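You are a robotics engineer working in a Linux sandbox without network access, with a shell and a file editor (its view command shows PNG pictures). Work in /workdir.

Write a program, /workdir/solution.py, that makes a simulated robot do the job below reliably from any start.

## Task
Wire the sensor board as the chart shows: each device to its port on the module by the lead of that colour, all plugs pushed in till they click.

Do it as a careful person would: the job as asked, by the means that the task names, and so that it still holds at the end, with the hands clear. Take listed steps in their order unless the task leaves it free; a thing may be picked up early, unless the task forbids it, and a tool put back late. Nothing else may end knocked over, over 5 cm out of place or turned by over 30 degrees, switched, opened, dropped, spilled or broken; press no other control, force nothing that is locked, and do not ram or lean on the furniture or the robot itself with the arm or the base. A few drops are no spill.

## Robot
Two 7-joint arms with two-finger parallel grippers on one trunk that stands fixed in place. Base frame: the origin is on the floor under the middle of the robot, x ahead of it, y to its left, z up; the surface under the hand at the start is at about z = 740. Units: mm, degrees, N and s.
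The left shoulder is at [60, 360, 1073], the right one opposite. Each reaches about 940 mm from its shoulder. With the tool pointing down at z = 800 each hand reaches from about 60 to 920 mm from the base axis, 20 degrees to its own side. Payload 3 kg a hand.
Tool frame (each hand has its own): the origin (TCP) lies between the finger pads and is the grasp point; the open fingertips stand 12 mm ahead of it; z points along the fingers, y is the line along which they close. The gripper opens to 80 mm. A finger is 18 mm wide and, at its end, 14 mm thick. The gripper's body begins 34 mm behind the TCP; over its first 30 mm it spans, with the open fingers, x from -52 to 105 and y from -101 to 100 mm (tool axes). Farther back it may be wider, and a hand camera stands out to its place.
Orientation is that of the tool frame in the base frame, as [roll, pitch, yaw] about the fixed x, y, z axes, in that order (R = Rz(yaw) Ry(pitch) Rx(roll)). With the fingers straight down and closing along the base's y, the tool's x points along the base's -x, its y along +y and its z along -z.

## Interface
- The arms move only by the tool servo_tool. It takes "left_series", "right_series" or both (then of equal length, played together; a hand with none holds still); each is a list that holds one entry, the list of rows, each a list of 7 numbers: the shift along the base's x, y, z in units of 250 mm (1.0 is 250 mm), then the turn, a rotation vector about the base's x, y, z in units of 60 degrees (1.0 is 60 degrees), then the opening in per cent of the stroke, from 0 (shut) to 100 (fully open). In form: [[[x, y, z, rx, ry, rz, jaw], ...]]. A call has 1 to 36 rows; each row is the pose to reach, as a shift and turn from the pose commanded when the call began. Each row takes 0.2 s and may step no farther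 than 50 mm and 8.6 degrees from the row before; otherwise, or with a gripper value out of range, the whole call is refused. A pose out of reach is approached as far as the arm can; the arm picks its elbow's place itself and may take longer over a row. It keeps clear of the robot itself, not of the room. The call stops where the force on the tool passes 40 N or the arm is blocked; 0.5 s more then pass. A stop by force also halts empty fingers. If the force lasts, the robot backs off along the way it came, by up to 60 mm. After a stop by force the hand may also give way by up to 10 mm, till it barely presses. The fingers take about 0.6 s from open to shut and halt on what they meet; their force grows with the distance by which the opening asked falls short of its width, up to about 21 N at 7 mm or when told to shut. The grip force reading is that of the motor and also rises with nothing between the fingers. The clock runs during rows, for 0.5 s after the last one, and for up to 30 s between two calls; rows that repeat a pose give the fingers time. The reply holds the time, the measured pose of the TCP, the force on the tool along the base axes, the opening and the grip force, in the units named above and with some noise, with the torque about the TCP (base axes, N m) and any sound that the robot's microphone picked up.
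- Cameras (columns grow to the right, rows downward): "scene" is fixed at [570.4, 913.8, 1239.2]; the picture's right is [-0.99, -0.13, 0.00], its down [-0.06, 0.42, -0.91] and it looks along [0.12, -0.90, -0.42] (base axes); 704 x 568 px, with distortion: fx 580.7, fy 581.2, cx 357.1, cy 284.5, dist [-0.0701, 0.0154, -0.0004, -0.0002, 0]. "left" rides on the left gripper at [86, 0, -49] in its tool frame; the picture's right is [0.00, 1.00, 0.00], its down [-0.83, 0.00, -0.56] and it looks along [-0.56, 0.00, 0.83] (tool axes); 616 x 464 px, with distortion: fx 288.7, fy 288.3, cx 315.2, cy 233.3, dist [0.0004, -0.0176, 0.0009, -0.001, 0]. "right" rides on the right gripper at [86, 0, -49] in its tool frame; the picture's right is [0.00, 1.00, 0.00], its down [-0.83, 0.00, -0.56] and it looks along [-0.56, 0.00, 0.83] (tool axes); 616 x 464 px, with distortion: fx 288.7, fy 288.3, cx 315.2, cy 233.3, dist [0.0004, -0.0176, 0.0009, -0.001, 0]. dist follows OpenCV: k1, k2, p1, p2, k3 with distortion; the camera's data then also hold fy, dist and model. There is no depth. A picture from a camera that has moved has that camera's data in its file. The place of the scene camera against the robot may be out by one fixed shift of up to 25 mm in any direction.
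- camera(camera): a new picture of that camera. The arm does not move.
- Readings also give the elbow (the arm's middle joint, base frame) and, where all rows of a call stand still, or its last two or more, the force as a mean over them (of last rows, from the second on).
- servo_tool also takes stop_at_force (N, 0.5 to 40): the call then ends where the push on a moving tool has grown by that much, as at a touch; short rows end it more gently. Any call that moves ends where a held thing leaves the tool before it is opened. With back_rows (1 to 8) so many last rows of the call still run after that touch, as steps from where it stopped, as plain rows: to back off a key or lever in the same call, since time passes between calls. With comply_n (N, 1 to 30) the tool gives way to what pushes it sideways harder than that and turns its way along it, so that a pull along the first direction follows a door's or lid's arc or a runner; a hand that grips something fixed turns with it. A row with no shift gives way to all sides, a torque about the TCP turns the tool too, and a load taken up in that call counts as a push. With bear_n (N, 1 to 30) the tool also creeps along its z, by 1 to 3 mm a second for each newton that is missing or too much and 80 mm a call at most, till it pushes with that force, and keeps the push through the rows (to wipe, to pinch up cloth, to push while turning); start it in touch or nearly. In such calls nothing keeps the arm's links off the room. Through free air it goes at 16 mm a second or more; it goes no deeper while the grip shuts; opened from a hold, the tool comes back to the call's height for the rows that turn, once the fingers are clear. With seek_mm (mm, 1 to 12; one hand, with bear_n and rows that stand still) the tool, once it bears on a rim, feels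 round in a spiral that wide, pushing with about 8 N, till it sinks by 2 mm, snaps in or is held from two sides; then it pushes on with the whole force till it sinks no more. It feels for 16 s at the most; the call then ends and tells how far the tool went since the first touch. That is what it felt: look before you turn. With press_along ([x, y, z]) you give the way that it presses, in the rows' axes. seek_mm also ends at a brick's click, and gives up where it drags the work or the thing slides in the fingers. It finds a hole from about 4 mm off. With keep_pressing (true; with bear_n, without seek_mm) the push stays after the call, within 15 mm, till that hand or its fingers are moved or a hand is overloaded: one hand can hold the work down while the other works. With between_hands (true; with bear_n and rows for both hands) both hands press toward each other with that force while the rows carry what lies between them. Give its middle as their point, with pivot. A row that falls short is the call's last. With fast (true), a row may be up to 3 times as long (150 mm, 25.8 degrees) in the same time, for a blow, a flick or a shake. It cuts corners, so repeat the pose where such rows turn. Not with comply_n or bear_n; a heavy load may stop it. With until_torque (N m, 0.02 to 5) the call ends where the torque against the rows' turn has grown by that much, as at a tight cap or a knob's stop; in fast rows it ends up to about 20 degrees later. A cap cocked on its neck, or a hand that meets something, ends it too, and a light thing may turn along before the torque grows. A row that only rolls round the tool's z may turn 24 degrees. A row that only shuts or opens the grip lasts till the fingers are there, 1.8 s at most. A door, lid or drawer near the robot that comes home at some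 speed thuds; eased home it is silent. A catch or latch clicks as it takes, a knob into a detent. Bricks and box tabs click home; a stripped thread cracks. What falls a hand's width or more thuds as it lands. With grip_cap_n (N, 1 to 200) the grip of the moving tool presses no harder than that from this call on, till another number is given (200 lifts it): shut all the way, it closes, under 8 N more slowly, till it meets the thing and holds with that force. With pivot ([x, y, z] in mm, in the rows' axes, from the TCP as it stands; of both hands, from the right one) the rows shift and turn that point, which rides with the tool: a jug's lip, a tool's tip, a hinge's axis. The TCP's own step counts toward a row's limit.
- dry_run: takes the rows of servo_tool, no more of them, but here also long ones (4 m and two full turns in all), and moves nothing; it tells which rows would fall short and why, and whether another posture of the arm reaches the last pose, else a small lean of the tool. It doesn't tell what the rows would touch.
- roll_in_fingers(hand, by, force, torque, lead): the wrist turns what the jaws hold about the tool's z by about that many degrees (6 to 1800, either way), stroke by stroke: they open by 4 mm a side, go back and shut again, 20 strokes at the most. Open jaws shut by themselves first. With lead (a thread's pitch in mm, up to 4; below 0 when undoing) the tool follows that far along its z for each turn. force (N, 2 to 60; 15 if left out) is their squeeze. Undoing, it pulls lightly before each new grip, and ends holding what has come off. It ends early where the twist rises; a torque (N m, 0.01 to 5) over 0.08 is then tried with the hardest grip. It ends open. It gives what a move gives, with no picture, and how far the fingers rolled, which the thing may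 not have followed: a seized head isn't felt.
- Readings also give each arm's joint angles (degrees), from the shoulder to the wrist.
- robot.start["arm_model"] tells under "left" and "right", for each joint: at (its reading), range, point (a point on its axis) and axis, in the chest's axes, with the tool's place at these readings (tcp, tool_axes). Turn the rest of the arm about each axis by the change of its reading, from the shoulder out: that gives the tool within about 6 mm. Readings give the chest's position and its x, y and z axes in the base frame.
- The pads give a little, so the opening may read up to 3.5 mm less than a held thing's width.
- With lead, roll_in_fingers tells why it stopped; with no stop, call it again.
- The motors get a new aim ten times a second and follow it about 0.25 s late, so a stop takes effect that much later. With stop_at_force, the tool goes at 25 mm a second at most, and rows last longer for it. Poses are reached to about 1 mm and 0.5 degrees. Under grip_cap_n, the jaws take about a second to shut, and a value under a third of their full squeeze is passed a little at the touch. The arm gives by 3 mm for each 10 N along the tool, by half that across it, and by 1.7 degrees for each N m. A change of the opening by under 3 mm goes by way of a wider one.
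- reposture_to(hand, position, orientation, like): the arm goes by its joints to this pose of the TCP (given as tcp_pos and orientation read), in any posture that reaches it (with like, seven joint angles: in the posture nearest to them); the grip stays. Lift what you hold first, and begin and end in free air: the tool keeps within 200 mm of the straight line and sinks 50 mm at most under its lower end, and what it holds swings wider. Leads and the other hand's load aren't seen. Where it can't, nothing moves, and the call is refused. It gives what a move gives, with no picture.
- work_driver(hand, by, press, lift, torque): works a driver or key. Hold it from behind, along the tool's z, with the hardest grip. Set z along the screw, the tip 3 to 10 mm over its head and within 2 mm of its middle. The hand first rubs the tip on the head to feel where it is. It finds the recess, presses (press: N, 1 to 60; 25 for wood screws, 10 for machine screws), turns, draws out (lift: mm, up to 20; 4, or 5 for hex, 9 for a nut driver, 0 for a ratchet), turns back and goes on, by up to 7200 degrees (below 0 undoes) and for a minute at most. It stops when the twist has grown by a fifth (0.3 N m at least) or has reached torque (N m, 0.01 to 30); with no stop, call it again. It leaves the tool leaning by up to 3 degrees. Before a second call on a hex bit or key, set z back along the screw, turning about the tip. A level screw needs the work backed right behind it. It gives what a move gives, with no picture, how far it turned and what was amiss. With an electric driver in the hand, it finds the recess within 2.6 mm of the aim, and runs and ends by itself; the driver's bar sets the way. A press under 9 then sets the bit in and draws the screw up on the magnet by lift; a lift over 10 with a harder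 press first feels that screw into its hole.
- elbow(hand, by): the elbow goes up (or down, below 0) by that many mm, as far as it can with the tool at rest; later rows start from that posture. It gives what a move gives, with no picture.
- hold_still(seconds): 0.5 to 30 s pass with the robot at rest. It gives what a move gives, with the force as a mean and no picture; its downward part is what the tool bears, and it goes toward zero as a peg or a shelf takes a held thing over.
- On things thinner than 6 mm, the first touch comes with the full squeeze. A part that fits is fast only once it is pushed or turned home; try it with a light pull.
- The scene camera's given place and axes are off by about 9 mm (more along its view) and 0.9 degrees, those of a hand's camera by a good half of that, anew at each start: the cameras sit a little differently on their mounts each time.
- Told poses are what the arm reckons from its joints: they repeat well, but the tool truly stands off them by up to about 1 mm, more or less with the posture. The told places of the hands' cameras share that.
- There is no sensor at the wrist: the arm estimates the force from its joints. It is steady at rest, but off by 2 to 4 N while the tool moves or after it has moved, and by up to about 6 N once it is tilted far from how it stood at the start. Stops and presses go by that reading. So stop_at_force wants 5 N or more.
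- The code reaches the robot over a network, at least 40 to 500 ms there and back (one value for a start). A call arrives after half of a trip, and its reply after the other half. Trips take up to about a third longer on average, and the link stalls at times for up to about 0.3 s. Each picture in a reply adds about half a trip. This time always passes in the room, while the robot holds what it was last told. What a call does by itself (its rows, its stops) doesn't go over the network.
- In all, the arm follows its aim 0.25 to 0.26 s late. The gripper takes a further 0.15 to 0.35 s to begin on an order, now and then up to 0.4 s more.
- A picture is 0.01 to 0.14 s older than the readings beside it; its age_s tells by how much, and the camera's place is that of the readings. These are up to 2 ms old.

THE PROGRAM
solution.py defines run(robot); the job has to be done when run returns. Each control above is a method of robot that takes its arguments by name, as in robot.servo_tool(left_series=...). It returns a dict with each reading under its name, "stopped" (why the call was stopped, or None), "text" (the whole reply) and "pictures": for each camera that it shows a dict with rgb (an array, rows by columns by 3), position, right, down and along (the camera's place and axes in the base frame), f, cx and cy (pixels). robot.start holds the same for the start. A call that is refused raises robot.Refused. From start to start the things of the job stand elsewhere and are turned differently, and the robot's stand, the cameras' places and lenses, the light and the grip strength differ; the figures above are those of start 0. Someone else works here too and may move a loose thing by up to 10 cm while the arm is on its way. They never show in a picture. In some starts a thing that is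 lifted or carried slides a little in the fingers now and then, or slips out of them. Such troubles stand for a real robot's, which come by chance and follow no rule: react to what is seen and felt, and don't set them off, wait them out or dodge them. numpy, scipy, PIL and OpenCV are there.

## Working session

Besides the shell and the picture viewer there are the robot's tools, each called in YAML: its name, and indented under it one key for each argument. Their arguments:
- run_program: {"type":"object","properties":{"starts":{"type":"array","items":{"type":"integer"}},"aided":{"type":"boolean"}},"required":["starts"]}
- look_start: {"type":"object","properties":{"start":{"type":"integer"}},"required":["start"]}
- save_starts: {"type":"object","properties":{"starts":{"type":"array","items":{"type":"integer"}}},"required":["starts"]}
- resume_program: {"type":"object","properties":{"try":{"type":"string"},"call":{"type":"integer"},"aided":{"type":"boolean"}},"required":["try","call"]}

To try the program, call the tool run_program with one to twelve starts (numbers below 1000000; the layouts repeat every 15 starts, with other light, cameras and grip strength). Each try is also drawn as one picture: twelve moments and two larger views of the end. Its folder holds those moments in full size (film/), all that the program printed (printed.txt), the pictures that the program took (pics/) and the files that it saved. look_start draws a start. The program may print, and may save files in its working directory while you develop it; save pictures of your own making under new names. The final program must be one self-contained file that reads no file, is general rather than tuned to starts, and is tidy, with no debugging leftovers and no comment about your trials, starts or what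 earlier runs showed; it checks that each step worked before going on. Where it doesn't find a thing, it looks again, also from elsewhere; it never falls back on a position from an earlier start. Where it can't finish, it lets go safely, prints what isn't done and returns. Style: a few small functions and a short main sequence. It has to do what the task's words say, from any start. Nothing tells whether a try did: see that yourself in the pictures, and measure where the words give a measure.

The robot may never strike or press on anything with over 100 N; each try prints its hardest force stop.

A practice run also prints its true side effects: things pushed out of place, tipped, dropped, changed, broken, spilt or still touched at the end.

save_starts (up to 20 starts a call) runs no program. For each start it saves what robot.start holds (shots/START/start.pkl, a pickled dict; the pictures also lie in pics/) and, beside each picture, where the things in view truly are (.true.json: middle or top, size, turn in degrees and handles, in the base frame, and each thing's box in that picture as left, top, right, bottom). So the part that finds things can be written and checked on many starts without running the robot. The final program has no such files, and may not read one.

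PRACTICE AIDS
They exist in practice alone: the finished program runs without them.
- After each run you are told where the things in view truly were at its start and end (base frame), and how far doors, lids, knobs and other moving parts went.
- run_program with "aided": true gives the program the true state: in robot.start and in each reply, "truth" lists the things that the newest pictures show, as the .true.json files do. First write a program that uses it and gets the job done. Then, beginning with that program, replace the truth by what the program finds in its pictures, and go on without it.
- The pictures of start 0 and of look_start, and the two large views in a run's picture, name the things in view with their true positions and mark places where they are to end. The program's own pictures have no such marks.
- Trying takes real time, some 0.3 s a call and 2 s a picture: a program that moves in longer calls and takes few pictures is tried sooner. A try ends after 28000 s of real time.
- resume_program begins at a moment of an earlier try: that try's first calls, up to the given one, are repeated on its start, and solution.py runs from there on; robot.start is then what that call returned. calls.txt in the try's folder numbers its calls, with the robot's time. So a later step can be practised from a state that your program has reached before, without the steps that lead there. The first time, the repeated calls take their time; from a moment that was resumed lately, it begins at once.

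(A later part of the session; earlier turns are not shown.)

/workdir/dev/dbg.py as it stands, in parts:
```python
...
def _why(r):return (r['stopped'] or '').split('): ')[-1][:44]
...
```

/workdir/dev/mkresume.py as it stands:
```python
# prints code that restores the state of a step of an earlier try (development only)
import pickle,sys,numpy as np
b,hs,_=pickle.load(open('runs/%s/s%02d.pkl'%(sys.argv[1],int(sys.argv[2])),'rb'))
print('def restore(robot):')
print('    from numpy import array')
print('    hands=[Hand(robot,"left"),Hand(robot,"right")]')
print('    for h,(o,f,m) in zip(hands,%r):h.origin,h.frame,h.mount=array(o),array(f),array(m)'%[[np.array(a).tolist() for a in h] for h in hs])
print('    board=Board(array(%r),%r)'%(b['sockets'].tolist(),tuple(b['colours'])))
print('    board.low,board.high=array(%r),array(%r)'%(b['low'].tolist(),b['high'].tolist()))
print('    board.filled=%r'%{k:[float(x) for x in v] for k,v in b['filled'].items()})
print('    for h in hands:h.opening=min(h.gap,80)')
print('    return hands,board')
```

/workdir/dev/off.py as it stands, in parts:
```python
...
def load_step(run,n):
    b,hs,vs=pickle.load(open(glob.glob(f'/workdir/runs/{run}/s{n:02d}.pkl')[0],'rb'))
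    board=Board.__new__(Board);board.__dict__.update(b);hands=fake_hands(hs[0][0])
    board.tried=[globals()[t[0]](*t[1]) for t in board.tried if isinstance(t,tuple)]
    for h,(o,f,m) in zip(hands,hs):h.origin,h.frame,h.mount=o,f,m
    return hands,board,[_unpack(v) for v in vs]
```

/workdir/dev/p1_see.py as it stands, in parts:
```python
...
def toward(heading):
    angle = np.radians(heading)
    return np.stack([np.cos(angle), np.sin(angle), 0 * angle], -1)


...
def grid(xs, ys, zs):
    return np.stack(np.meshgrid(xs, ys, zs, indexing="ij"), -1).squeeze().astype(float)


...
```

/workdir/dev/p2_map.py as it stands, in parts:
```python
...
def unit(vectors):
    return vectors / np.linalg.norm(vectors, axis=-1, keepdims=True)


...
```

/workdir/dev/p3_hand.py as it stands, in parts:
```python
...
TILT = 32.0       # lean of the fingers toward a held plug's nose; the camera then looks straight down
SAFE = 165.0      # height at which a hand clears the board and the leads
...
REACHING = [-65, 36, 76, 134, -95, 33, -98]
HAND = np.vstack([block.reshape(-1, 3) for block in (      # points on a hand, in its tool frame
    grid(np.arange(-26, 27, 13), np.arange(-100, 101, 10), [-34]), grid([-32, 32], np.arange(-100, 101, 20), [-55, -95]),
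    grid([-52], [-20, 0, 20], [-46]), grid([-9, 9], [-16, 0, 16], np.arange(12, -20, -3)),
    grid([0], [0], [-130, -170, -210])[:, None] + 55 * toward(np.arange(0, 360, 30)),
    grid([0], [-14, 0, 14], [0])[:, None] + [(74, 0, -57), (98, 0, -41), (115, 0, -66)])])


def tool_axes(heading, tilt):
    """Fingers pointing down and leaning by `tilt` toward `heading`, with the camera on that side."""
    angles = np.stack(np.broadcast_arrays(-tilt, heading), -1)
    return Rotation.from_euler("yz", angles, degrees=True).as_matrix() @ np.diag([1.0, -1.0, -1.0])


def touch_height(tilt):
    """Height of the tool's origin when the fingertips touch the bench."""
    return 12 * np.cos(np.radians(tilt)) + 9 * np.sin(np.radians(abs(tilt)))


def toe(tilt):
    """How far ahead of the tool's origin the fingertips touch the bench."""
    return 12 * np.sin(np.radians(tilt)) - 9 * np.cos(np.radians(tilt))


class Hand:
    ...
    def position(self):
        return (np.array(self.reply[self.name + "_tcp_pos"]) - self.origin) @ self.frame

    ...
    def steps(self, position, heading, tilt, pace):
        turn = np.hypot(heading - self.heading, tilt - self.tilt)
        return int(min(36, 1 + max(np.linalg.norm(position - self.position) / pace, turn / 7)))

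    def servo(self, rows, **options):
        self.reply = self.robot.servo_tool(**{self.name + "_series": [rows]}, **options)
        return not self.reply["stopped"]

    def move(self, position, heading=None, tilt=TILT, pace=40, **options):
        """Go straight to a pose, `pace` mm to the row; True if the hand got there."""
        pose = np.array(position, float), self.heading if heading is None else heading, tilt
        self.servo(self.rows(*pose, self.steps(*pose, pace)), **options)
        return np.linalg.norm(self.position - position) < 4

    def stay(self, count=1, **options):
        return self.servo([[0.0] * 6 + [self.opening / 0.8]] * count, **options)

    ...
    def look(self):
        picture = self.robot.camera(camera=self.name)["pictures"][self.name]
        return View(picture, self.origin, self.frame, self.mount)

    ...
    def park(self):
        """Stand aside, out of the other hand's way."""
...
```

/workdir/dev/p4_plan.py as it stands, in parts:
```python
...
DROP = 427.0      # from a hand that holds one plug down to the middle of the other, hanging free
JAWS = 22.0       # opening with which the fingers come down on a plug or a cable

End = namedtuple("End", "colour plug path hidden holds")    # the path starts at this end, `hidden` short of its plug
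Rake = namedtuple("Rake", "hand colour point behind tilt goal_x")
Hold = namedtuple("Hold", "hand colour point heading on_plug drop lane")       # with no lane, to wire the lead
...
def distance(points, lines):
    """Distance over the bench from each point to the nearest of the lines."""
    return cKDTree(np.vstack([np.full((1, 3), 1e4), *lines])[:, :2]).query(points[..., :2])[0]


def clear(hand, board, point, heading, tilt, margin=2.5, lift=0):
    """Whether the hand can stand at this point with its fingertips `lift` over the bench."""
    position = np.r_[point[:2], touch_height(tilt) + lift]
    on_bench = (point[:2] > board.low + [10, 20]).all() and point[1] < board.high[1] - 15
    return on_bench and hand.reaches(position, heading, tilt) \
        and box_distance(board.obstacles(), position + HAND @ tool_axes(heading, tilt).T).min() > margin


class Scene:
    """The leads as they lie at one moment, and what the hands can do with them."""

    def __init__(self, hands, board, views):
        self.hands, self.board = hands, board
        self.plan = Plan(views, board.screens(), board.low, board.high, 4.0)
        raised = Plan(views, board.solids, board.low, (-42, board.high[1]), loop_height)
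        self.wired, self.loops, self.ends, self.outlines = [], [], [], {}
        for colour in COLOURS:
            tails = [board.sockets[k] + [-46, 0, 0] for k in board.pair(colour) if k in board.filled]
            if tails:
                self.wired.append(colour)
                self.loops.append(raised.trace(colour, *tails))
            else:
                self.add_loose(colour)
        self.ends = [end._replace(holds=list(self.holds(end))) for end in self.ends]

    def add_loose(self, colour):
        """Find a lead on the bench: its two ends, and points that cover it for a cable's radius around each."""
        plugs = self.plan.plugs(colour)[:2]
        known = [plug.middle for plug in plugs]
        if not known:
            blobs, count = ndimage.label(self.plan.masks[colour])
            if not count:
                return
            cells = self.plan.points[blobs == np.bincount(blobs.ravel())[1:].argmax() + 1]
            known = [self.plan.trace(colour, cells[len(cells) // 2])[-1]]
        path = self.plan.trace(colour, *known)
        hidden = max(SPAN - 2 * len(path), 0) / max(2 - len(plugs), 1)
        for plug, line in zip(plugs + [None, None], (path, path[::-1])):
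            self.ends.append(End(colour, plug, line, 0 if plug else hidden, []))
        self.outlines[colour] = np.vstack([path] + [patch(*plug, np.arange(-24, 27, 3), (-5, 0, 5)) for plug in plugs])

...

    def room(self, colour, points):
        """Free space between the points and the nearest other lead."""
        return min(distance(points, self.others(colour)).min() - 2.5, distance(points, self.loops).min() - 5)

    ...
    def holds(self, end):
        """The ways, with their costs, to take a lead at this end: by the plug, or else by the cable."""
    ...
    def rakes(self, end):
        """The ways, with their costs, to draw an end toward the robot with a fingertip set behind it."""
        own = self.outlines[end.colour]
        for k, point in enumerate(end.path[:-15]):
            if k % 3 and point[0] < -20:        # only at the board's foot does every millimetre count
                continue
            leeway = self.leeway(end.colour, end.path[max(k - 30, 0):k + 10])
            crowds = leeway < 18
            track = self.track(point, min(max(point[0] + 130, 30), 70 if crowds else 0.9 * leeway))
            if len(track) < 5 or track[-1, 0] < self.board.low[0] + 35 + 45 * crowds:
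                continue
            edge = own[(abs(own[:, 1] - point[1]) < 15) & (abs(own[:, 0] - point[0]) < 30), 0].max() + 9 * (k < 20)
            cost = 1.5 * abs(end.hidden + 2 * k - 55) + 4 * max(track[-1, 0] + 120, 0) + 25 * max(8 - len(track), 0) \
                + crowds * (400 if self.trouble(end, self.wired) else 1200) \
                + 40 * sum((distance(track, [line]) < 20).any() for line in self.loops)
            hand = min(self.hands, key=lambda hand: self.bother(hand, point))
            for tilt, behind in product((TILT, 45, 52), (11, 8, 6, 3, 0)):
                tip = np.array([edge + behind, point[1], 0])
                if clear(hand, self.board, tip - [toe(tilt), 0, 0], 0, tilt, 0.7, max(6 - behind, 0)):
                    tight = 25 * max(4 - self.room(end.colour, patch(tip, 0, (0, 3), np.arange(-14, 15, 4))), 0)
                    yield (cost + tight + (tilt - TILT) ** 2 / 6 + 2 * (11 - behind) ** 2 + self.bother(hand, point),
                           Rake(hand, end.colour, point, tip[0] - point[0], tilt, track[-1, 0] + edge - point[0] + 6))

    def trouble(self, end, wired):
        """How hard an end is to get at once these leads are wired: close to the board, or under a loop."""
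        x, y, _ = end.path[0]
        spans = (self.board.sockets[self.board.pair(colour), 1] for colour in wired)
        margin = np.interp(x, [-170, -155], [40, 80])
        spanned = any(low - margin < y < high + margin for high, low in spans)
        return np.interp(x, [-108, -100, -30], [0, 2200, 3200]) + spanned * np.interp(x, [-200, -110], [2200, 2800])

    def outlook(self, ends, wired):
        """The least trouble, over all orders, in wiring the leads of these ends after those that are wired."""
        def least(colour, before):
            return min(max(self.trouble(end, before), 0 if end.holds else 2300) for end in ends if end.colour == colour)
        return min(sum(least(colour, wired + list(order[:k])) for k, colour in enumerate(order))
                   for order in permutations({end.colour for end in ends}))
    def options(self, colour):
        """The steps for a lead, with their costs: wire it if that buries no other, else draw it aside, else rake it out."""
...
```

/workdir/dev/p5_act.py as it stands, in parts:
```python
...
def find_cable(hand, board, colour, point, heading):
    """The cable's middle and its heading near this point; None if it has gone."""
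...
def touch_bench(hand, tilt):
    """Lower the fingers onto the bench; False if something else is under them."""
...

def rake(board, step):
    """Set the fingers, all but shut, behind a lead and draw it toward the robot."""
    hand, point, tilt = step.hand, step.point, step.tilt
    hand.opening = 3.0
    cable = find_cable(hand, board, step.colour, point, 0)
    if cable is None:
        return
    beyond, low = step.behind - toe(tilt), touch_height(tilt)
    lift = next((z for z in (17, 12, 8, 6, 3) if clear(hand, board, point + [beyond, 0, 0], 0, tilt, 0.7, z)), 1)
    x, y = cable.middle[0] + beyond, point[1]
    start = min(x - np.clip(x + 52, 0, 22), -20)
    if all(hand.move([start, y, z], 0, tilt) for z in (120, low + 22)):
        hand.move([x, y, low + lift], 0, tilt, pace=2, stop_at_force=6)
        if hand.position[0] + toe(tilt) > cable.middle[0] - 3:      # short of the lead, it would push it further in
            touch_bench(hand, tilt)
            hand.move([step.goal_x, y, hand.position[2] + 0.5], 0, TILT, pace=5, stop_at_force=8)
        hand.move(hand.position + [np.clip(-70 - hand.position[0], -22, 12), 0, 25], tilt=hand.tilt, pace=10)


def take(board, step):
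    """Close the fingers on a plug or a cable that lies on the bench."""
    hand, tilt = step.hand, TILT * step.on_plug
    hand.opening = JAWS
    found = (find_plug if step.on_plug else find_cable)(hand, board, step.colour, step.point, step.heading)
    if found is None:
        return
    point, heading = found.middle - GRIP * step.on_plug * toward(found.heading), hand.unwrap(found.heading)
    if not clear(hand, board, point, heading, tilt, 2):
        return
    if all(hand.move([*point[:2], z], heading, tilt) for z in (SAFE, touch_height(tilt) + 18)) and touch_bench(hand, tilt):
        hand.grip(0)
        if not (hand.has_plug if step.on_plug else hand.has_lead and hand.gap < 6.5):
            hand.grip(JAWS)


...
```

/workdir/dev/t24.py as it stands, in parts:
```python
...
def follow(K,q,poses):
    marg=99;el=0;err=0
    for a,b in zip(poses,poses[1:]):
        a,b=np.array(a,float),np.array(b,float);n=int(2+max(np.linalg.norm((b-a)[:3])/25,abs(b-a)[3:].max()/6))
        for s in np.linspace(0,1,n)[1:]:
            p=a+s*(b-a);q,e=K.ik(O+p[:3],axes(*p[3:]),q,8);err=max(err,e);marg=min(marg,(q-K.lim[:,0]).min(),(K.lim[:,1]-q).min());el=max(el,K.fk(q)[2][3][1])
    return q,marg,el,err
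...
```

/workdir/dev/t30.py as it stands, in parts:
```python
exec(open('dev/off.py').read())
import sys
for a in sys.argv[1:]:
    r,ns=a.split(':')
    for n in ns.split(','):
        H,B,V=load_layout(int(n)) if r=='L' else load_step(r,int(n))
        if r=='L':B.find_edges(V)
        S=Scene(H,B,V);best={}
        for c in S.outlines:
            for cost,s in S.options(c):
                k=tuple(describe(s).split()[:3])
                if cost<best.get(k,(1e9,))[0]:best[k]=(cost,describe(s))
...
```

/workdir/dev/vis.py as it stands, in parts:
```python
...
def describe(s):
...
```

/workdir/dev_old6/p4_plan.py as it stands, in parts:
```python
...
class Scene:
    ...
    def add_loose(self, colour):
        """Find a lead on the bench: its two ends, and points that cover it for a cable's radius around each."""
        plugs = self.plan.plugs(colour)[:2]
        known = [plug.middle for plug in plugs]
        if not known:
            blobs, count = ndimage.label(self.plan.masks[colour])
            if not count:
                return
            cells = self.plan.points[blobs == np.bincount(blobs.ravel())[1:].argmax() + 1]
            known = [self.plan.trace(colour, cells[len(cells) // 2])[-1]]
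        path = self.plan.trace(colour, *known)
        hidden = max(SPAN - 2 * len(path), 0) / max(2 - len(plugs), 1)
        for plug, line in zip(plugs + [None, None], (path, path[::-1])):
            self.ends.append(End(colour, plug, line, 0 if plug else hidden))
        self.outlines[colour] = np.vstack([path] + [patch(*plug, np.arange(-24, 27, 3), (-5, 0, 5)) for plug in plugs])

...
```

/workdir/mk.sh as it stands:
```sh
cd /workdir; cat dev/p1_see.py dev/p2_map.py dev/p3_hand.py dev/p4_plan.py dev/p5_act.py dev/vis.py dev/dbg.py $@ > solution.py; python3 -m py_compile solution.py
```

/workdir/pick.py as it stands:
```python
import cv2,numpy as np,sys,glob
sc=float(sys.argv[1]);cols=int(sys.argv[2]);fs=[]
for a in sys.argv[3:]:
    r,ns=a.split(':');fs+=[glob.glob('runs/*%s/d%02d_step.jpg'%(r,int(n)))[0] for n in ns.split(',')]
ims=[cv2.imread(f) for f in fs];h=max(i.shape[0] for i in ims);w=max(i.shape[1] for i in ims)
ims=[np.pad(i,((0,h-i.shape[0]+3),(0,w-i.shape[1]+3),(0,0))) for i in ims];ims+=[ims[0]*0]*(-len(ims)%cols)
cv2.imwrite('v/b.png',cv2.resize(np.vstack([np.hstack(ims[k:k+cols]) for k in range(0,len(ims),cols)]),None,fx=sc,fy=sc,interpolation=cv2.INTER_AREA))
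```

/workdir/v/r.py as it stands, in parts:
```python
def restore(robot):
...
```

View /workdir/v/b.png

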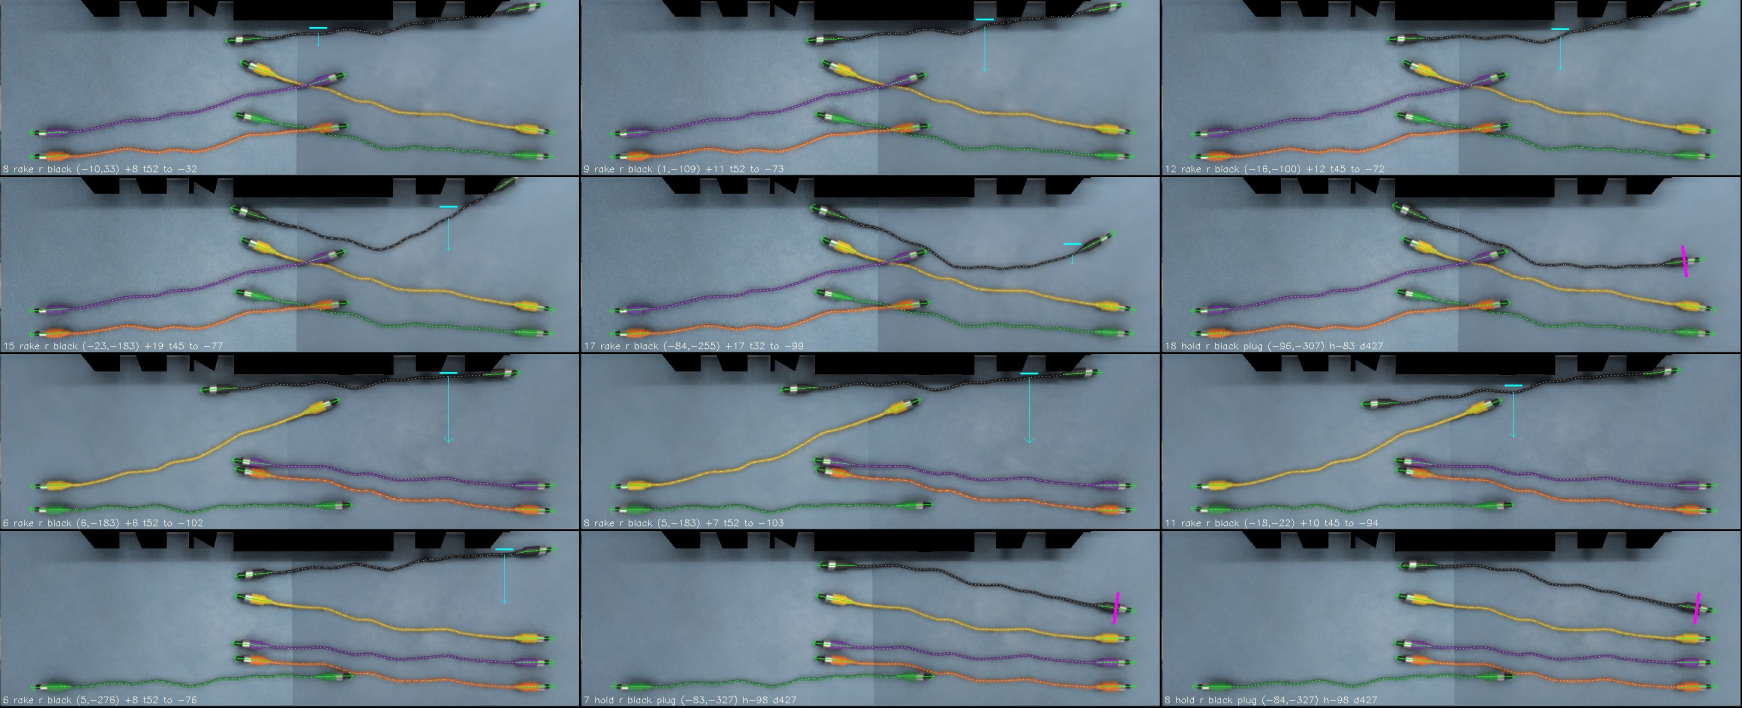

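```bash
cd /workdir && python3 dev/mkresume.py 034_start145 7 > v/r.py && cat > dev/x6.py <<'E'
def probe(hand,goal,heading,tilt,tag):
    hand.stay(3);f0=np.array(hand.reply[hand.name+'_force']);t0=np.array(hand.reply[hand.name+'_ft_torque'])
    rows=hand.rows(np.array(goal,float),heading,tilt,hand.steps(np.array(goal,float),heading,tilt,1.5))
    hand.servo(rows,stop_at_force=7);p=hand.position;why=_why(hand.reply)[:12]
    d=unit(np.array(rows[-1][:3]))
    if why:
        hand.servo([[*d*2.5/250,0,0,0,hand.opening/.8]]*4)
    f=np.array(hand.reply[hand.name+'_force'])-f0;t=np.array(hand.reply[hand.name+'_ft_torque'])-t0
    print(tag,p,why,'F',f,'T',t,'r',np.cross(f,t)/(f@f)*1000)
def run(robot):
    hands,board=restore(robot)
    L,hand=hands
    hand.move([-83,-313,80],-99)
    probe(hand,[-83,-313,30],-99,32,'take')
    robot.camera(camera='scene')
    L.move([-200,-20,150],-50,60);L.look();L.park()
    hand.move([-83,-313,165],-99);hand.opening=3.0
    for y in (-183,-262):
        hand.move([-60,y,165],0)
        for tilt in (52,45):
            for lift in (7,17,30):
                z=touch_height(tilt)+lift
                hand.move([-25,y,z+10],0,tilt,pace=20);hand.move([-15,y,z],0,tilt,pace=5,stop_at_force=8)
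                probe(hand,[20,y,z],0,tilt,'y%d t%d l%d'%(y,tilt,lift))
                if lift==17 and tilt==52:robot.camera(camera='scene')
                hand.move([-25,y,z],0,tilt,pace=10)
        hand.move([-60,y,165],0)
E
sh mk.sh v/r.py dev/x6.py
```

```text
(no output)
```

resume_program:
  try: "034_start145"
  call: 141

```text
start 145: the program ran to its end; ended at 466 s after 90 calls; force stops 0; side effects: none; picture: runs/035_start145/film.png
truly, at the start (base frame, mm): yellow lead middle [710.0, 119.0, 743.0]; yellow plug middle [735.0, 350.0, 747.0], turned 149.0 degrees; yellow plug middle [684.0, -112.0, 747.0], turned 161.0 degrees; green lead middle [573.0, 141.0, 743.0]; green plug middle [573.0, 373.0, 747.0], turned 167.0 degrees; green plug middle [572.0, -92.0, 747.0], turned 166.0 degrees; purple lead middle [633.0, 113.0, 743.0]; purple plug middle [623.0, 345.0, 747.0], turned 158.0 degrees; purple plug middle [642.0, -119.0, 747.0], turned 170.0 degrees; orange lead middle [597.0, 21.0, 743.0]; orange plug middle [597.0, 253.0, 747.0], turned 155.0 degrees; orange plug middle [594.0, -212.0, 747.0], turned 167.0 degrees; black lead middle [756.0, -91.0, 743.0]; black plug middle [736.0, 140.0, 747.0], turned 172.0 degrees; black plug middle [774.0, -323.0, 747.0], turned 171.0 degrees
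truly, at the end (base frame, mm): yellow lead middle [656.0, -88.0, 743.0]; yellow plug middle [694.0, 141.0, 748.0], turned 12.0 degrees; yellow plug middle [630.0, -319.0, 747.0], turned 162.0 degrees; green lead middle [558.0, 240.0, 743.0]; green plug middle [550.0, 472.0, 748.0], turned 54.0 degrees; green plug middle [567.0, 7.0, 748.0], turned 155.0 degrees; purple lead middle [602.0, -87.0, 743.0]; purple plug middle [619.0, 145.0, 748.0], turned 42.0 degrees; purple plug middle [590.0, -319.0, 747.0], turned 160.0 degrees; orange lead middle [568.0, -88.0, 743.0]; orange plug middle [594.0, 143.0, 748.0], turned 25.0 degrees; orange plug middle [550.0, -320.0, 747.0], turned 168.0 degrees; black lead middle [725.0, -94.0, 743.0]; black plug middle [750.0, 137.0, 748.0], turned 85.0 degrees; black plug middle [681.0, -322.0, 748.0], turned 126.0 degrees; thumb nut middle [610.0, -495.0, 753.0], turned -90.0 degrees
take [ -83.5 -313.9   41.7] the force on F [ 1.8 -0.2 -0.5] T [ 0.  -0.  -0.1] r [ 3.7 44.5 -4.5]
y-183 t52 l7 [   1.3 -182.4   21. ] the force on F [-2.6  2.2  0. ] T [-0.2  0.   0.1] r [22.8 26.9 26.7]
y-183 t52 l17 [   2.1 -181.6   31.7] the force on F [-4.7  0.   2.9] T [ 0.1 -0.2 -0.1] r [14.3 -2.6 23.1]
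y-183 t52 l30 [   2.4 -181.5   44.2] the force on F [-6.9  1.6  0. ] T [ 0.  -0.1  0.1] r [ 3.8 16.5  5.3]
y-183 t45 l7 [  -0.9 -182.5   21.8] the force on F [-3.2  0.1 -0.8] T [ 0.1 -0.1 -0.1] r [ -9.7 -38.2  34.2]
y-183 t45 l17 [  -0.3 -182.2   32.2] the force on F [-8.3  2.2 -0.7] T [-0.2 -0.5 -0.1] r [-7.  -8.3 57.1]
y-183 t45 l30 [   0.  -182.    44.4] the force on F [-8.   1.8  0.2] T [-0.1 -0.2 -0.2] r [ -4.2 -21.6  27.1]
y-262 t52 l7 [   6.7 -262.8   21.1] the force on F [-5.2 -2.9  0.4] T [-0.1 -0.2  0.2] r [-18.6  35.7  17.7]
y-262 t52 l17 [   6.4 -262.7   31.7] the force on F [-7.2 -2.6  0.6] T [-0.1 -0.3  0.2] r [-4.3 18.1 26.8]
y-262 t52 l30 [   6.1 -262.6   44.5] the force on F [-6.1 -2.7 -0.6] T [ 0.1 -0.1  0.1] r [-8.3 15.5 14.5]
y-262 t45 l7 [   4.4 -262.8   21.5] the force on F [-5.8 -3.5  1. ] T [ 0.4 -0.  -0. ] r [ 4.4  2.3 33.6]
y-262 t45 l17 [   3.9 -262.    32. ] the force on F [-5.1 -2.   0.1] T [0.1 0.  0.1] r [-3.5  8.8 -0.8]
y-262 t45 l30 [   3.7 -262.2   45. ] the force on F [-7.4 -2.  -0.3] T [-0.  -0.4 -0.1] r [  2.  -14.9  48.9]
```

```bash
cd /workdir && ls runs/035_start145/pics | grep png; python3 - <<'E'
import cv2,glob,numpy as np
fs=sorted(glob.glob('runs/035_start145/pics/*.png'));print(fs)
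fs=[f for f in fs if not f.split('/')[-1].startswith('000')]
a=cv2.imread([f for f in fs if 'scene' in f][0]);b=cv2.imread([f for f in fs if 'left' in f][0])
a=cv2.resize(a[130:400,230:480],None,fx=3,fy=3,interpolation=cv2.INTER_CUBIC);b=cv2.resize(b,None,fx=810/464,fy=810/464,interpolation=cv2.INTER_CUBIC)
cv2.imwrite('v/b.png',np.hstack([a,b[:810]]))
E
```

```text
181_scene.png
183_left.png
203_scene.png
245_scene.png
['runs/035_start145/pics/181_scene.png', 'runs/035_start145/pics/183_left.png', 'runs/035_start145/pics/203_scene.png', 'runs/035_start145/pics/245_scene.png']
```

View /workdir/v/b.png

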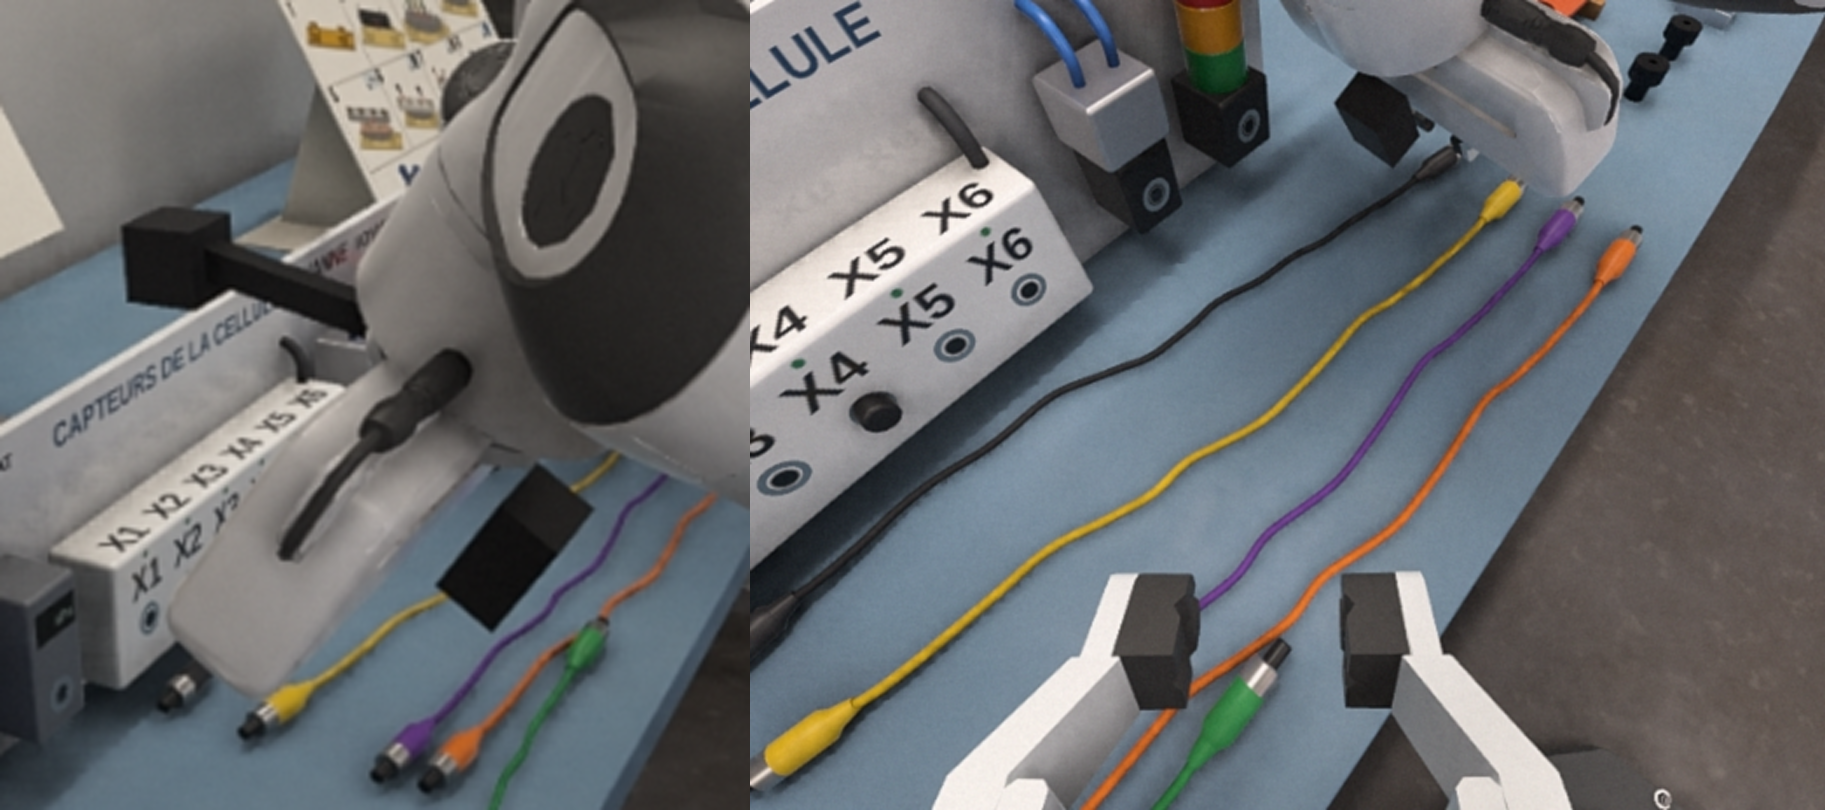

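```bash
cd /workdir && python3 - <<'E'
def sub(f,a,b):
    s=open(f).read();assert s.count(a)==1,(f,a,s.count(a));open(f,'w').write(s.replace(a,b))
f='dev/p3_hand.py'
s=open(f).read();a=s.index("HAND = np.vstack");b=s.index("\n\n\ndef tool_axes")
s=s[:a]+'''HAND = np.vstack([block.reshape(-1, 3) for block in (      # points on a hand, in its tool frame
    grid([-9, 9], [-16, 0, 16], np.arange(12, -30, -2)), grid([-9, 9], [-19, 19], [-9, -11, -13]),              # fingers
    grid([-9, 9], [-26, 26], np.arange(-15, -30, -3)), grid(np.arange(-26, 27, 13), np.arange(-100, 101, 10), [-34]),
    grid([-32, 32], np.arange(-100, 101, 20), [-55, -95]), grid([-52], [-20, 0, 20], [-46]),                    # body
    grid([0], [0], [-115, -140, -165])[:, None] + 88 * toward(np.arange(0, 360, 15)),                           # wrist
    grid([0], [-14, 0, 14], [0])[:, None] + [(74, 0, -57), (98, 0, -41), (115, 0, -66)])])                      # camera'''+s[b:]
open(f,'w').write(s)
sub(f,'''    def stay(self, count=1, **options):''','''    def follow(self, way, **options):
        """Go through a list of nearby points without turning."""
        return self.servo([self.rows(np.array(point), self.heading, self.tilt, 1)[0] for point in way], **options)

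    def stay(self, count=1, **options):''')
f='dev/p4_plan.py'
sub(f,'''            for tilt, behind in product((TILT, 45, 52), (11, 8, 6, 3, 0)):
                tip = np.array([edge + behind, point[1], 0])
                if clear(hand, self.board, tip - [toe(tilt), 0, 0], 0, tilt, 0.7, max(6 - behind, 0)):
''','''            tilts = [tilt for tilt in (TILT, 45, 52) if headroom(hand, self.board, edge, point[1], tilt) >= 6]
            for tilt, behind in product(tilts, (11, 8, 6, 3, 0)):
                tip = np.array([edge + behind, point[1], 0])
                if headroom(hand, self.board, *tip[:2], tilt) >= 0:
''')
sub(f,'''class Scene:
''','''def headroom(hand, board, x, y, tilt):
    """How high, up to 18, fingertips that point at the board can hover at this spot; -1 if they cannot get there."""
    spot = np.array([x - toe(tilt), y])
    return next((lift for lift in (18, 14, 10, 8, 6, 4, 2, 0) if clear(hand, board, spot, 0, tilt, 0.7, lift)), -1)


class Scene:
''')
f='dev/p5_act.py'
s=open(f).read();a=s.index("def rake(board, step):");b=s.index("def take(board")
s=s[:a]+'''def descend(hand, point, heading, tilt, lift):
    """Come down over a point until the fingertips are `lift` above the bench; False if something is in the way."""
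    return hand.move([*point[:2], SAFE], heading, tilt) \\
        and hand.move([*point[:2], touch_height(tilt) + lift], heading, tilt, stop_at_force=10)


def rake(board, step):
    """Set the fingers, all but shut, behind a lead and draw it toward the robot."""
    hand, y, tilt, low = step.hand, step.point[1], step.tilt, touch_height(step.tilt)
    hand.opening = 3.0
    cable = find_cable(hand, board, step.colour, step.point, 0)
    if cable is None:
        return
    goal = cable.middle[0] + step.behind
    start = min(goal - np.clip(goal + 50, 0, 22), -20)
    if descend(hand, [start - toe(tilt), y], 0, tilt, 20):
        hand.follow([[x - toe(tilt), y, low + max(headroom(hand, board, min(x + 3, goal), y, tilt), 1)]
                     for x in np.linspace(start, goal, 12)], stop_at_force=6)
        if hand.position[0] + toe(tilt) > cable.middle[0] - 3:      # short of the lead, it would push it further in
            touch_bench(hand, tilt)
            on_lead = hand.position[2] > low + 3.5                  # then it drags the lead by friction
            hand.move([step.goal_x, y, hand.position[2] + 0.5 - 1.5 * on_lead], 0, TILT, pace=5, stop_at_force=8)
        hand.move(hand.position + [np.clip(-70 - hand.position[0], -22, 12), 0, 18], tilt=hand.tilt, pace=10)


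'''+s[b:]
open(f,'w').write(s)
sub(f,'''    if not clear(hand, board, point, heading, tilt, 2):
        return
    if all(hand.move([*point[:2], z], heading, tilt) for z in (SAFE, touch_height(tilt) + 18)) and touch_bench(hand, tilt):
''','''    if clear(hand, board, point, heading, tilt, 2) and descend(hand, point, heading, tilt, 18) and touch_bench(hand, tilt):
''')
E
cat > dev/t36.py <<'E'
exec(open('dev/off.py').read())
H,B,V=load_step('034_start148',8)
for y in (-270,-183,-109,0,100,196,267,339,430):
    for t in (32,45,52):
        print(y,t,' '.join('%2d'%headroom(H[y<60],B,x,y,t) for x in range(-24,18,2)))
print('       ',' '.join('%2d'%abs(x) for x in range(-24,18,2)))
E
python3 dev/t36.py; time python3 dev/t30.py 034_start148:8,9,12 034_start157:6,8 034_start145:6,7 034_start135:4,7,8 030_start127:7
```

```text
-270 32 18 18 -1 -1 -1 -1 -1 -1 -1 -1 -1 -1 -1 -1 -1 -1 -1 -1 -1 -1 -1
-270 45 18 18 18 18 18 18 18 18 18 18 18 18 18 18 18 -1 -1 -1 -1 -1 -1
-270 52 18 18 18 18 18 18 18 18 18 18 18 18 18 18 18 18 18 18 18 18 -1
-183 32 18 18 -1 -1 -1 -1 -1 -1 -1 -1 -1 -1 -1 -1 -1 -1 -1 -1 -1 -1 -1
-183 45 18 18 18 18 18 18 18 18 18 18 18 18 18  2  0 -1 -1 -1 -1 -1 -1
-183 52 18 18 18 18 18 18 18 18 18 18 18 18 18 18 18  2  0 -1 -1 -1 -1
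-109 32 18 18 -1 -1 -1 -1 -1 -1 -1 -1 -1 -1 -1 -1 -1 -1 -1 -1 -1 -1 -1
-109 45 18 18 18 18 18 18 18 18 18 18 18 18 18 -1 -1 -1 -1 -1 -1 -1 -1
-109 52 18 18 18 18 18 18 18 18 18 18 18 18 18 18 18 -1 -1 -1 -1 -1 -1
0 32 18 14 -1 -1 -1 -1 -1 -1 -1 -1 -1 -1 -1 -1 -1 -1 -1 -1 -1 -1 -1
0 45 18 18 18 14 14 10  6  4  4 -1 -1 -1 -1 -1 -1 -1 -1 -1 -1 -1 -1
0 52 18 18 18 18 18 14 14  6  4  2  2 -1 -1 -1 -1 -1 -1 -1 -1 -1 -1
100 32 18 18 -1 -1 -1 -1 -1 -1 -1 -1 -1 -1 -1 -1 -1 -1 -1 -1 -1 -1 -1
100 45 18 18 18 18 18 18  6  4  4 -1 -1 -1 -1 -1 -1 -1 -1 -1 -1 -1 -1
100 52 18 18 18 18 18 18 18  6  4  2  2 -1 -1 -1 -1 -1 -1 -1 -1 -1 -1
196 32 18 18 -1 -1 -1 -1 -1 -1 -1 -1 -1 -1 -1 -1 -1 -1 -1 -1 -1 -1 -1
196 45 18 18 18 18 18 18  6  4  4  0  0 -1 -1 -1 -1 -1 -1 -1 -1 -1 -1
196 52 18 18 18 18 18 18 18  6  4  2  2 -1 -1 -1 -1 -1 -1 -1 -1 -1 -1
267 32 18 18 -1 -1 -1 -1 -1 -1 -1 -1 -1 -1 -1 -1 -1 -1 -1 -1 -1 -1 -1
267 45 18 18 18 18 18 18 14 14 10 10  8  6  4  2  0 -1 -1 -1 -1 -1 -1
267 52 18 18 18 18 18 18 18 14 10 10 10  8  6  6  4  2  0 -1 -1 -1 -1
339 32 18 18 -1 -1 -1 -1 -1 -1 -1 -1 -1 -1 -1 -1 -1 -1 -1 -1 -1 -1 -1
339 45 18 18 18 18 18 18 14 14 10 10  8  6  4  2  0 -1 -1 -1 -1 -1 -1
339 52 18 18 18 18 18 18 18 14 10 10 10  8  6  6  4  2  0 -1 -1 -1 -1
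430 32 18 18 18 18 18 18 18 18 18 -1 -1 -1 -1 -1 -1 -1 -1 -1 -1 -1 -1
430 45 18 18 18 18 18 18 18 18 18 18 18 18 18 18 18 18 -1 -1 -1 -1 -1
430 52 18 18 18 18 18 18 18 18 18 18 18 18 18 18 18 18 18 18 18 18 -1
        24 22 20 18 16 14 12 10  8  6  4  2  0  2  4  6  8 10 12 14 16
034_start148 8 cov {'y': 1, 'o': 0, 'g': 1, 'p': 0, 'b': 0}
   1951 rake r black (-10,33) | 2015 rake l black (-19,108) | 3200 hold l orange plug (-216,481) | 3200 hold l purple plug (-176,481) | 3350 hold r green plug (-215,-324) | 3350 hold r yellow plug (-172,-326)
034_start148 9 cov {'y': 1, 'o': 0, 'g': 1, 'p': 0, 'b': 0}
   2061 rake l black (-19,109) | 2151 rake r black (-10,33) | 3203 hold l purple plug (-177,481) | 3203 hold l orange plug (-216,481) | 3350 hold r green plug (-215,-324) | 3350 hold r yellow plug (-173,-326)
034_start148 12 cov {'y': 1, 'o': 0, 'g': 1, 'p': 0, 'b': 0}
   2101 rake r black (-16,-100) | 2192 rake l black (-19,101) | 3200 hold l orange plug (-217,482) | 3200 hold l purple plug (-177,482) | 3350 hold r green plug (-214,-324) | 3350 hold r yellow plug (-171,-326)
034_start157 6 cov {'y': 0, 'o': 0, 'g': 0, 'p': 0, 'b': 0}
   1828 rake l black (-12,157) | 1908 rake r black (-12,-27) | 3200 hold r green plug (-207,10) | 3200 hold r orange plug (-215,-327) | 3200 hold r purple plug (-174,-327) | 3203 hold l yellow plug (-175,480)
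034_start157 8 cov {'y': 0, 'o': 0, 'g': 0, 'p': 0, 'b': 0}
   1948 rake r black (-13,-41) | 1954 rake l black (-12,154) | 3200 hold r green plug (-207,10) | 3200 hold r orange plug (-216,-327) | 3200 hold r purple plug (-174,-327) | 3201 hold l yellow plug (-175,480)
034_start145 6 cov {'y': 0, 'o': 0, 'g': 0, 'p': 0, 'b': 0}
   1669 rake r black (5,-276) | 1979 rake l black (-23,84) | 3200 hold l green plug (-215,479) | 3200 hold r orange plug (-215,-327) | 3200 hold r purple plug (-174,-326) | 3200 hold r yellow plug (-134,-326)
034_start145 7 cov {'y': 0, 'o': 0, 'g': 0, 'p': 0, 'b': 0}
   216 hold r black cable (-78,-281) | 1761 rake r black (-67,-234) | 2069 rake l black (-14,80) | 2442 hold l green plug (-215,479) | 2442 hold r orange plug (-214,-326) | 2442 hold r purple plug (-174,-325)
034_start135 4 cov {'y': 1, 'o': 0, 'g': 0, 'p': 0, 'b': 0}
   1565 rake r purple (-5,-109) | 1572 rake r yellow (-44,44) | 1614 rake l yellow (-40,62) | 2033 rake l purple (-28,266) | 6043 hold r green plug (-214,-323) | 6112 hold l green plug (-211,145)
034_start135 7 cov {'y': 1, 'o': 0, 'g': 0, 'p': 0, 'b': 0}
   2300 hold r green plug (-215,-323) | 2368 hold l green plug (-211,145) | 2567 rake l yellow (-19,186) | 2765 hold l orange plug (-213,478) | 2765 hold l purple plug (-172,477) | 2765 hold r black plug (-174,-321)
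034_start135 8 cov {'y': 1, 'o': 0, 'p': 0, 'b': 0}
   2761 hold l orange plug (-213,478) | 2761 hold l purple plug (-172,477) | 2761 hold r black plug (-173,-322) | 2789 hold r orange plug (-172,11) | 2899 rake l yellow (-54,110) | 2998 rake r yellow (-93,57)
030_start127 7 cov {'y': 0, 'o': 0, 'g': 0, 'p': 0, 'b': 0}
   3200 hold l green plug (-216,478) | 3200 hold l yellow plug (-175,478) | 3200 hold r green plug (-206,9) | 3203 hold r orange plug (-213,-326) | 3204 hold r purple plug (-173,-327)
real	1m11.114s
user	1m8.438s
sys	0m2.048s
```

```bash
cd /workdir && python3 - <<'E'
def sub(f,a,b):
    s=open(f).read();assert s.count(a)==1,(f,a,s.count(a));open(f,'w').write(s.replace(a,b))
f='dev/p4_plan.py'
s=open(f).read();a=s.index("            tilts = [tilt for");b=s.index("                    tight = ")
s=s[:a]+'''            for tilt, behind in RAKES:
                tip = np.array([edge + behind, point[1], 0])
                if hovers(hand, self.board, min(edge, tip[0]), tip[1], tilt, 6) and hovers(hand, self.board, *tip[:2], tilt, 0):
'''+s[b:]
a=s.index("def headroom(");b=s.index("class Scene:")
s=s[:a]+'''def hovers(hand, board, x, y, tilt, lift):
    """Whether fingertips that point at the board can get to this spot, `lift` over the bench."""
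    return clear(hand, board, np.array([x - toe(tilt), y]), 0, tilt, 0.7, lift)


'''+s[b:]
open(f,'w').write(s)
sub(f,'''JAWS = 22.0       # opening with which the fingers come down on a plug or a cable
''','''JAWS = 22.0       # opening with which the fingers come down on a plug or a cable
RAKES = [*product((TILT, 45), (11, 8, 6)), *product([52], (8, 6, 3, 0, -3))]    # lean, and reach beyond the lead
''')
f='dev/p5_act.py'
sub(f,'''        hand.follow([[x - toe(tilt), y, low + max(headroom(hand, board, min(x + 3, goal), y, tilt), 1)]
                     for x in np.linspace(start, goal, 12)], stop_at_force=6)
''','''        way = []
        for x in np.linspace(start, goal, 12):      # over the lead, but under whatever juts out above it
            lifts = [lift for lift in range(2, 19, 2) if hovers(hand, board, min(x + 2, goal), y, tilt, lift)]
            way.append([x - toe(tilt), y, low + max([6 if x < cable.middle[0] + 1 else 1] + lifts)])
        hand.follow(way, stop_at_force=6)
''')
sub(f,"> cable.middle[0] - 3:      # short","> cable.middle[0] - 4:      # short")
E
time python3 dev/t30.py 034_start148:8,9,12 034_start157:6,8  030_start127:7; python3 pick.py 0.6 3 034_start135:4,5,6,7,8,9,12,17,21
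```

```text
034_start148 8 cov {'y': 1, 'o': 0, 'g': 1, 'p': 0, 'b': 0}
   1951 rake r black (-10,33) | 2026 rake l black (-18,102) | 3200 hold l orange plug (-216,481) | 3200 hold l purple plug (-176,481) | 3350 hold r green plug (-215,-324) | 3350 hold r yellow plug (-172,-326)
034_start148 9 cov {'y': 1, 'o': 0, 'g': 1, 'p': 0, 'b': 0}
   2073 rake l black (-18,101) | 2151 rake r black (-10,33) | 3203 hold l purple plug (-177,481) | 3203 hold l orange plug (-216,481) | 3350 hold r green plug (-215,-324) | 3350 hold r yellow plug (-173,-326)
034_start148 12 cov {'y': 1, 'o': 0, 'g': 1, 'p': 0, 'b': 0}
   2101 rake r black (-16,-100) | 2205 rake l black (-20,113) | 3200 hold l orange plug (-217,482) | 3200 hold l purple plug (-177,482) | 3350 hold r green plug (-214,-324) | 3350 hold r yellow plug (-171,-326)
034_start157 6 cov {'y': 0, 'o': 0, 'g': 0, 'p': 0, 'b': 0}
   1828 rake l black (-12,157) | 1908 rake r black (-12,-27) | 3200 hold r green plug (-207,10) | 3200 hold r orange plug (-215,-327) | 3200 hold r purple plug (-174,-327) | 3203 hold l yellow plug (-175,480)
034_start157 8 cov {'y': 0, 'o': 0, 'g': 0, 'p': 0, 'b': 0}
   1948 rake r black (-13,-41) | 1954 rake l black (-12,154) | 3200 hold r green plug (-207,10) | 3200 hold r orange plug (-216,-327) | 3200 hold r purple plug (-174,-327) | 3201 hold l yellow plug (-175,480)
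030_start127 7 cov {'y': 0, 'o': 0, 'g': 0, 'p': 0, 'b': 0}
   2321 rake r black (-8,-23) | 2436 rake l black (-7,162) | 3200 hold l green plug (-216,478) | 3200 hold l yellow plug (-175,478) | 3200 hold r green plug (-206,9) | 3203 hold r orange plug (-213,-326)
real	0m27.512s
user	0m25.874s
sys	0m1.221s
```

View /workdir/v/b.png

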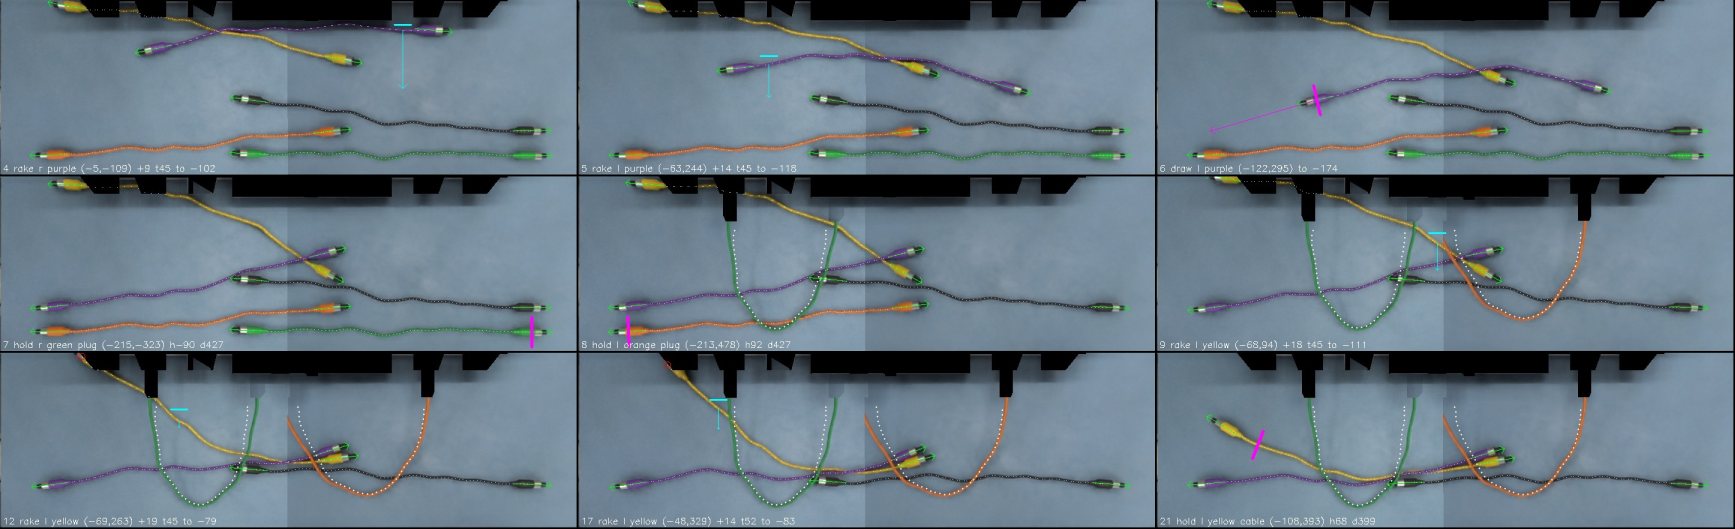

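```bash
cd /workdir && cp dev/p4_plan.py v/p4_before.py && python3 - <<'E'
def sub(f,a,b):
    s=open(f).read();assert s.count(a)==1,(f,a,s.count(a));open(f,'w').write(s.replace(a,b))
f='dev/p4_plan.py'
sub(f,'''End = namedtuple("End", "colour plug path hidden holds")    # the path starts at this end, `hidden` short of its plug
''','''# An end's path starts at that end, `hidden` short of its plug; `beside` are the other loose leads close to it.
End = namedtuple("End", "colour plug path hidden holds beside", defaults=((), ()))
''')
sub(f,"self.ends = [end._replace(holds=list(self.holds(end))) for end in self.ends]","self.ends = [end._replace(holds=list(self.holds(end)), beside=self.beside(end)) for end in self.ends]")
sub(f,"self.ends.append(End(colour, plug, line, 0 if plug else hidden, []))","self.ends.append(End(colour, plug, line, 0 if plug else hidden))")
sub(f,'''    def room(self, colour, points):''','''    def beside(self, end):
        return {colour for colour, outline in self.outlines.items()
                if colour != end.colour and distance(end.path[:10], [outline]).min() < 30}

    def room(self, colour, points):''')
sub(f,'''        def least(colour, before):
            return min(max(self.trouble(end, before), 0 if end.holds else 2300) for end in ends if end.colour == colour)
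''','''        def hemmed(end, before):
            return not (end.holds or end.beside and end.beside <= set(before))

        def least(colour, before):
            return min(max(self.trouble(end, before), 2800 * hemmed(end, before)) for end in ends if end.colour == colour)
''')
E
cat > dev/t37.py <<'E'
import sys,os
os.environ['OMP_NUM_THREADS']=os.environ['OPENBLAS_NUM_THREADS']='1'
exec(open('dev/off.py').read())
cv2.setNumThreads(1)
from multiprocessing import Pool
import re
def old_outlook(self, ends, wired):
    def least(colour, before):
        return min(max(self.trouble(end, before), 0 if end.holds else 2300) for end in ends if end.colour == colour)
    return min(sum(least(colour, wired + list(order[:k])) for k, colour in enumerate(order)) for order in permutations({end.colour for end in ends}))
def one(a):
    run,n=a;H,B,V=load_step(run,n)
    if len(B.filled)==10 or len(B.filled)%2:return None
    S=Scene(H,B,V);r={}
    def rakes(end,f=S.rakes):
        if id(end) not in r:r[id(end)]=list(f(end))
        return r[id(end)]
    S.rakes=rakes
    best=lambda:min((o for c in S.outlines for o in S.options(c)),key=lambda o:o[0],default=(0,None))
    t=time.time();new=best();t=time.time()-t;S.outlook=types.MethodType(old_outlook,S);old=best()
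    return run,n,old[0],describe(old[1]),new[0],describe(new[1]),t
J=[(f.split('/')[-2],int(f[-6:-4])) for a in sys.argv[1:] for f in sorted(glob.glob('runs/%s/s??.pkl'%a))]
R=[r for r in Pool(os.cpu_count()).map(one,J,1) if r]
for run,n,a,da,b,db,t in R:
    if da!=db:print(run,n,'%d %s  ->  %d %s'%(a,da.split(')')[0],b,db.split(')')[0]))
print(len(R),'max t',max(r[-1] for r in R))
E
nproc; time python3 dev/t37.py '034*' '030*' 028_start97
```

```text
2
Still running in the background as job /tmp/bash_jobs.1000/c2a10a5b25b4 (pid 10417).
```

```bash
cat /tmp/bash_jobs.1000/c2a10a5b25b4/stdout /tmp/bash_jobs.1000/c2a10a5b25b4/stderr
```

```text
2
034_start135 7 2300 hold r green plug (-215,-323  ->  2567 rake l yellow (-19,186
034_start141 9 2300 hold r black plug (-179,-329  ->  2360 rake r yellow (-89,-137
034_start143 13 74 hold r orange plug (-119,-1  ->  0 hold l green plug (-213,142
030_start120 9 2300 hold r green plug (-213,-326  ->  2352 rake l yellow (-39,268
030_start126 11 2450 hold r orange plug (-209,-316  ->  2630 rake l purple (-68,90
028_start97 8 2300 hold r orange plug (-213,-326  ->  2369 rake r black (-5,-110
364 max t 5.746218919754028

real	13m12.692s
user	24m44.776s
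sys	0m11.004s
```

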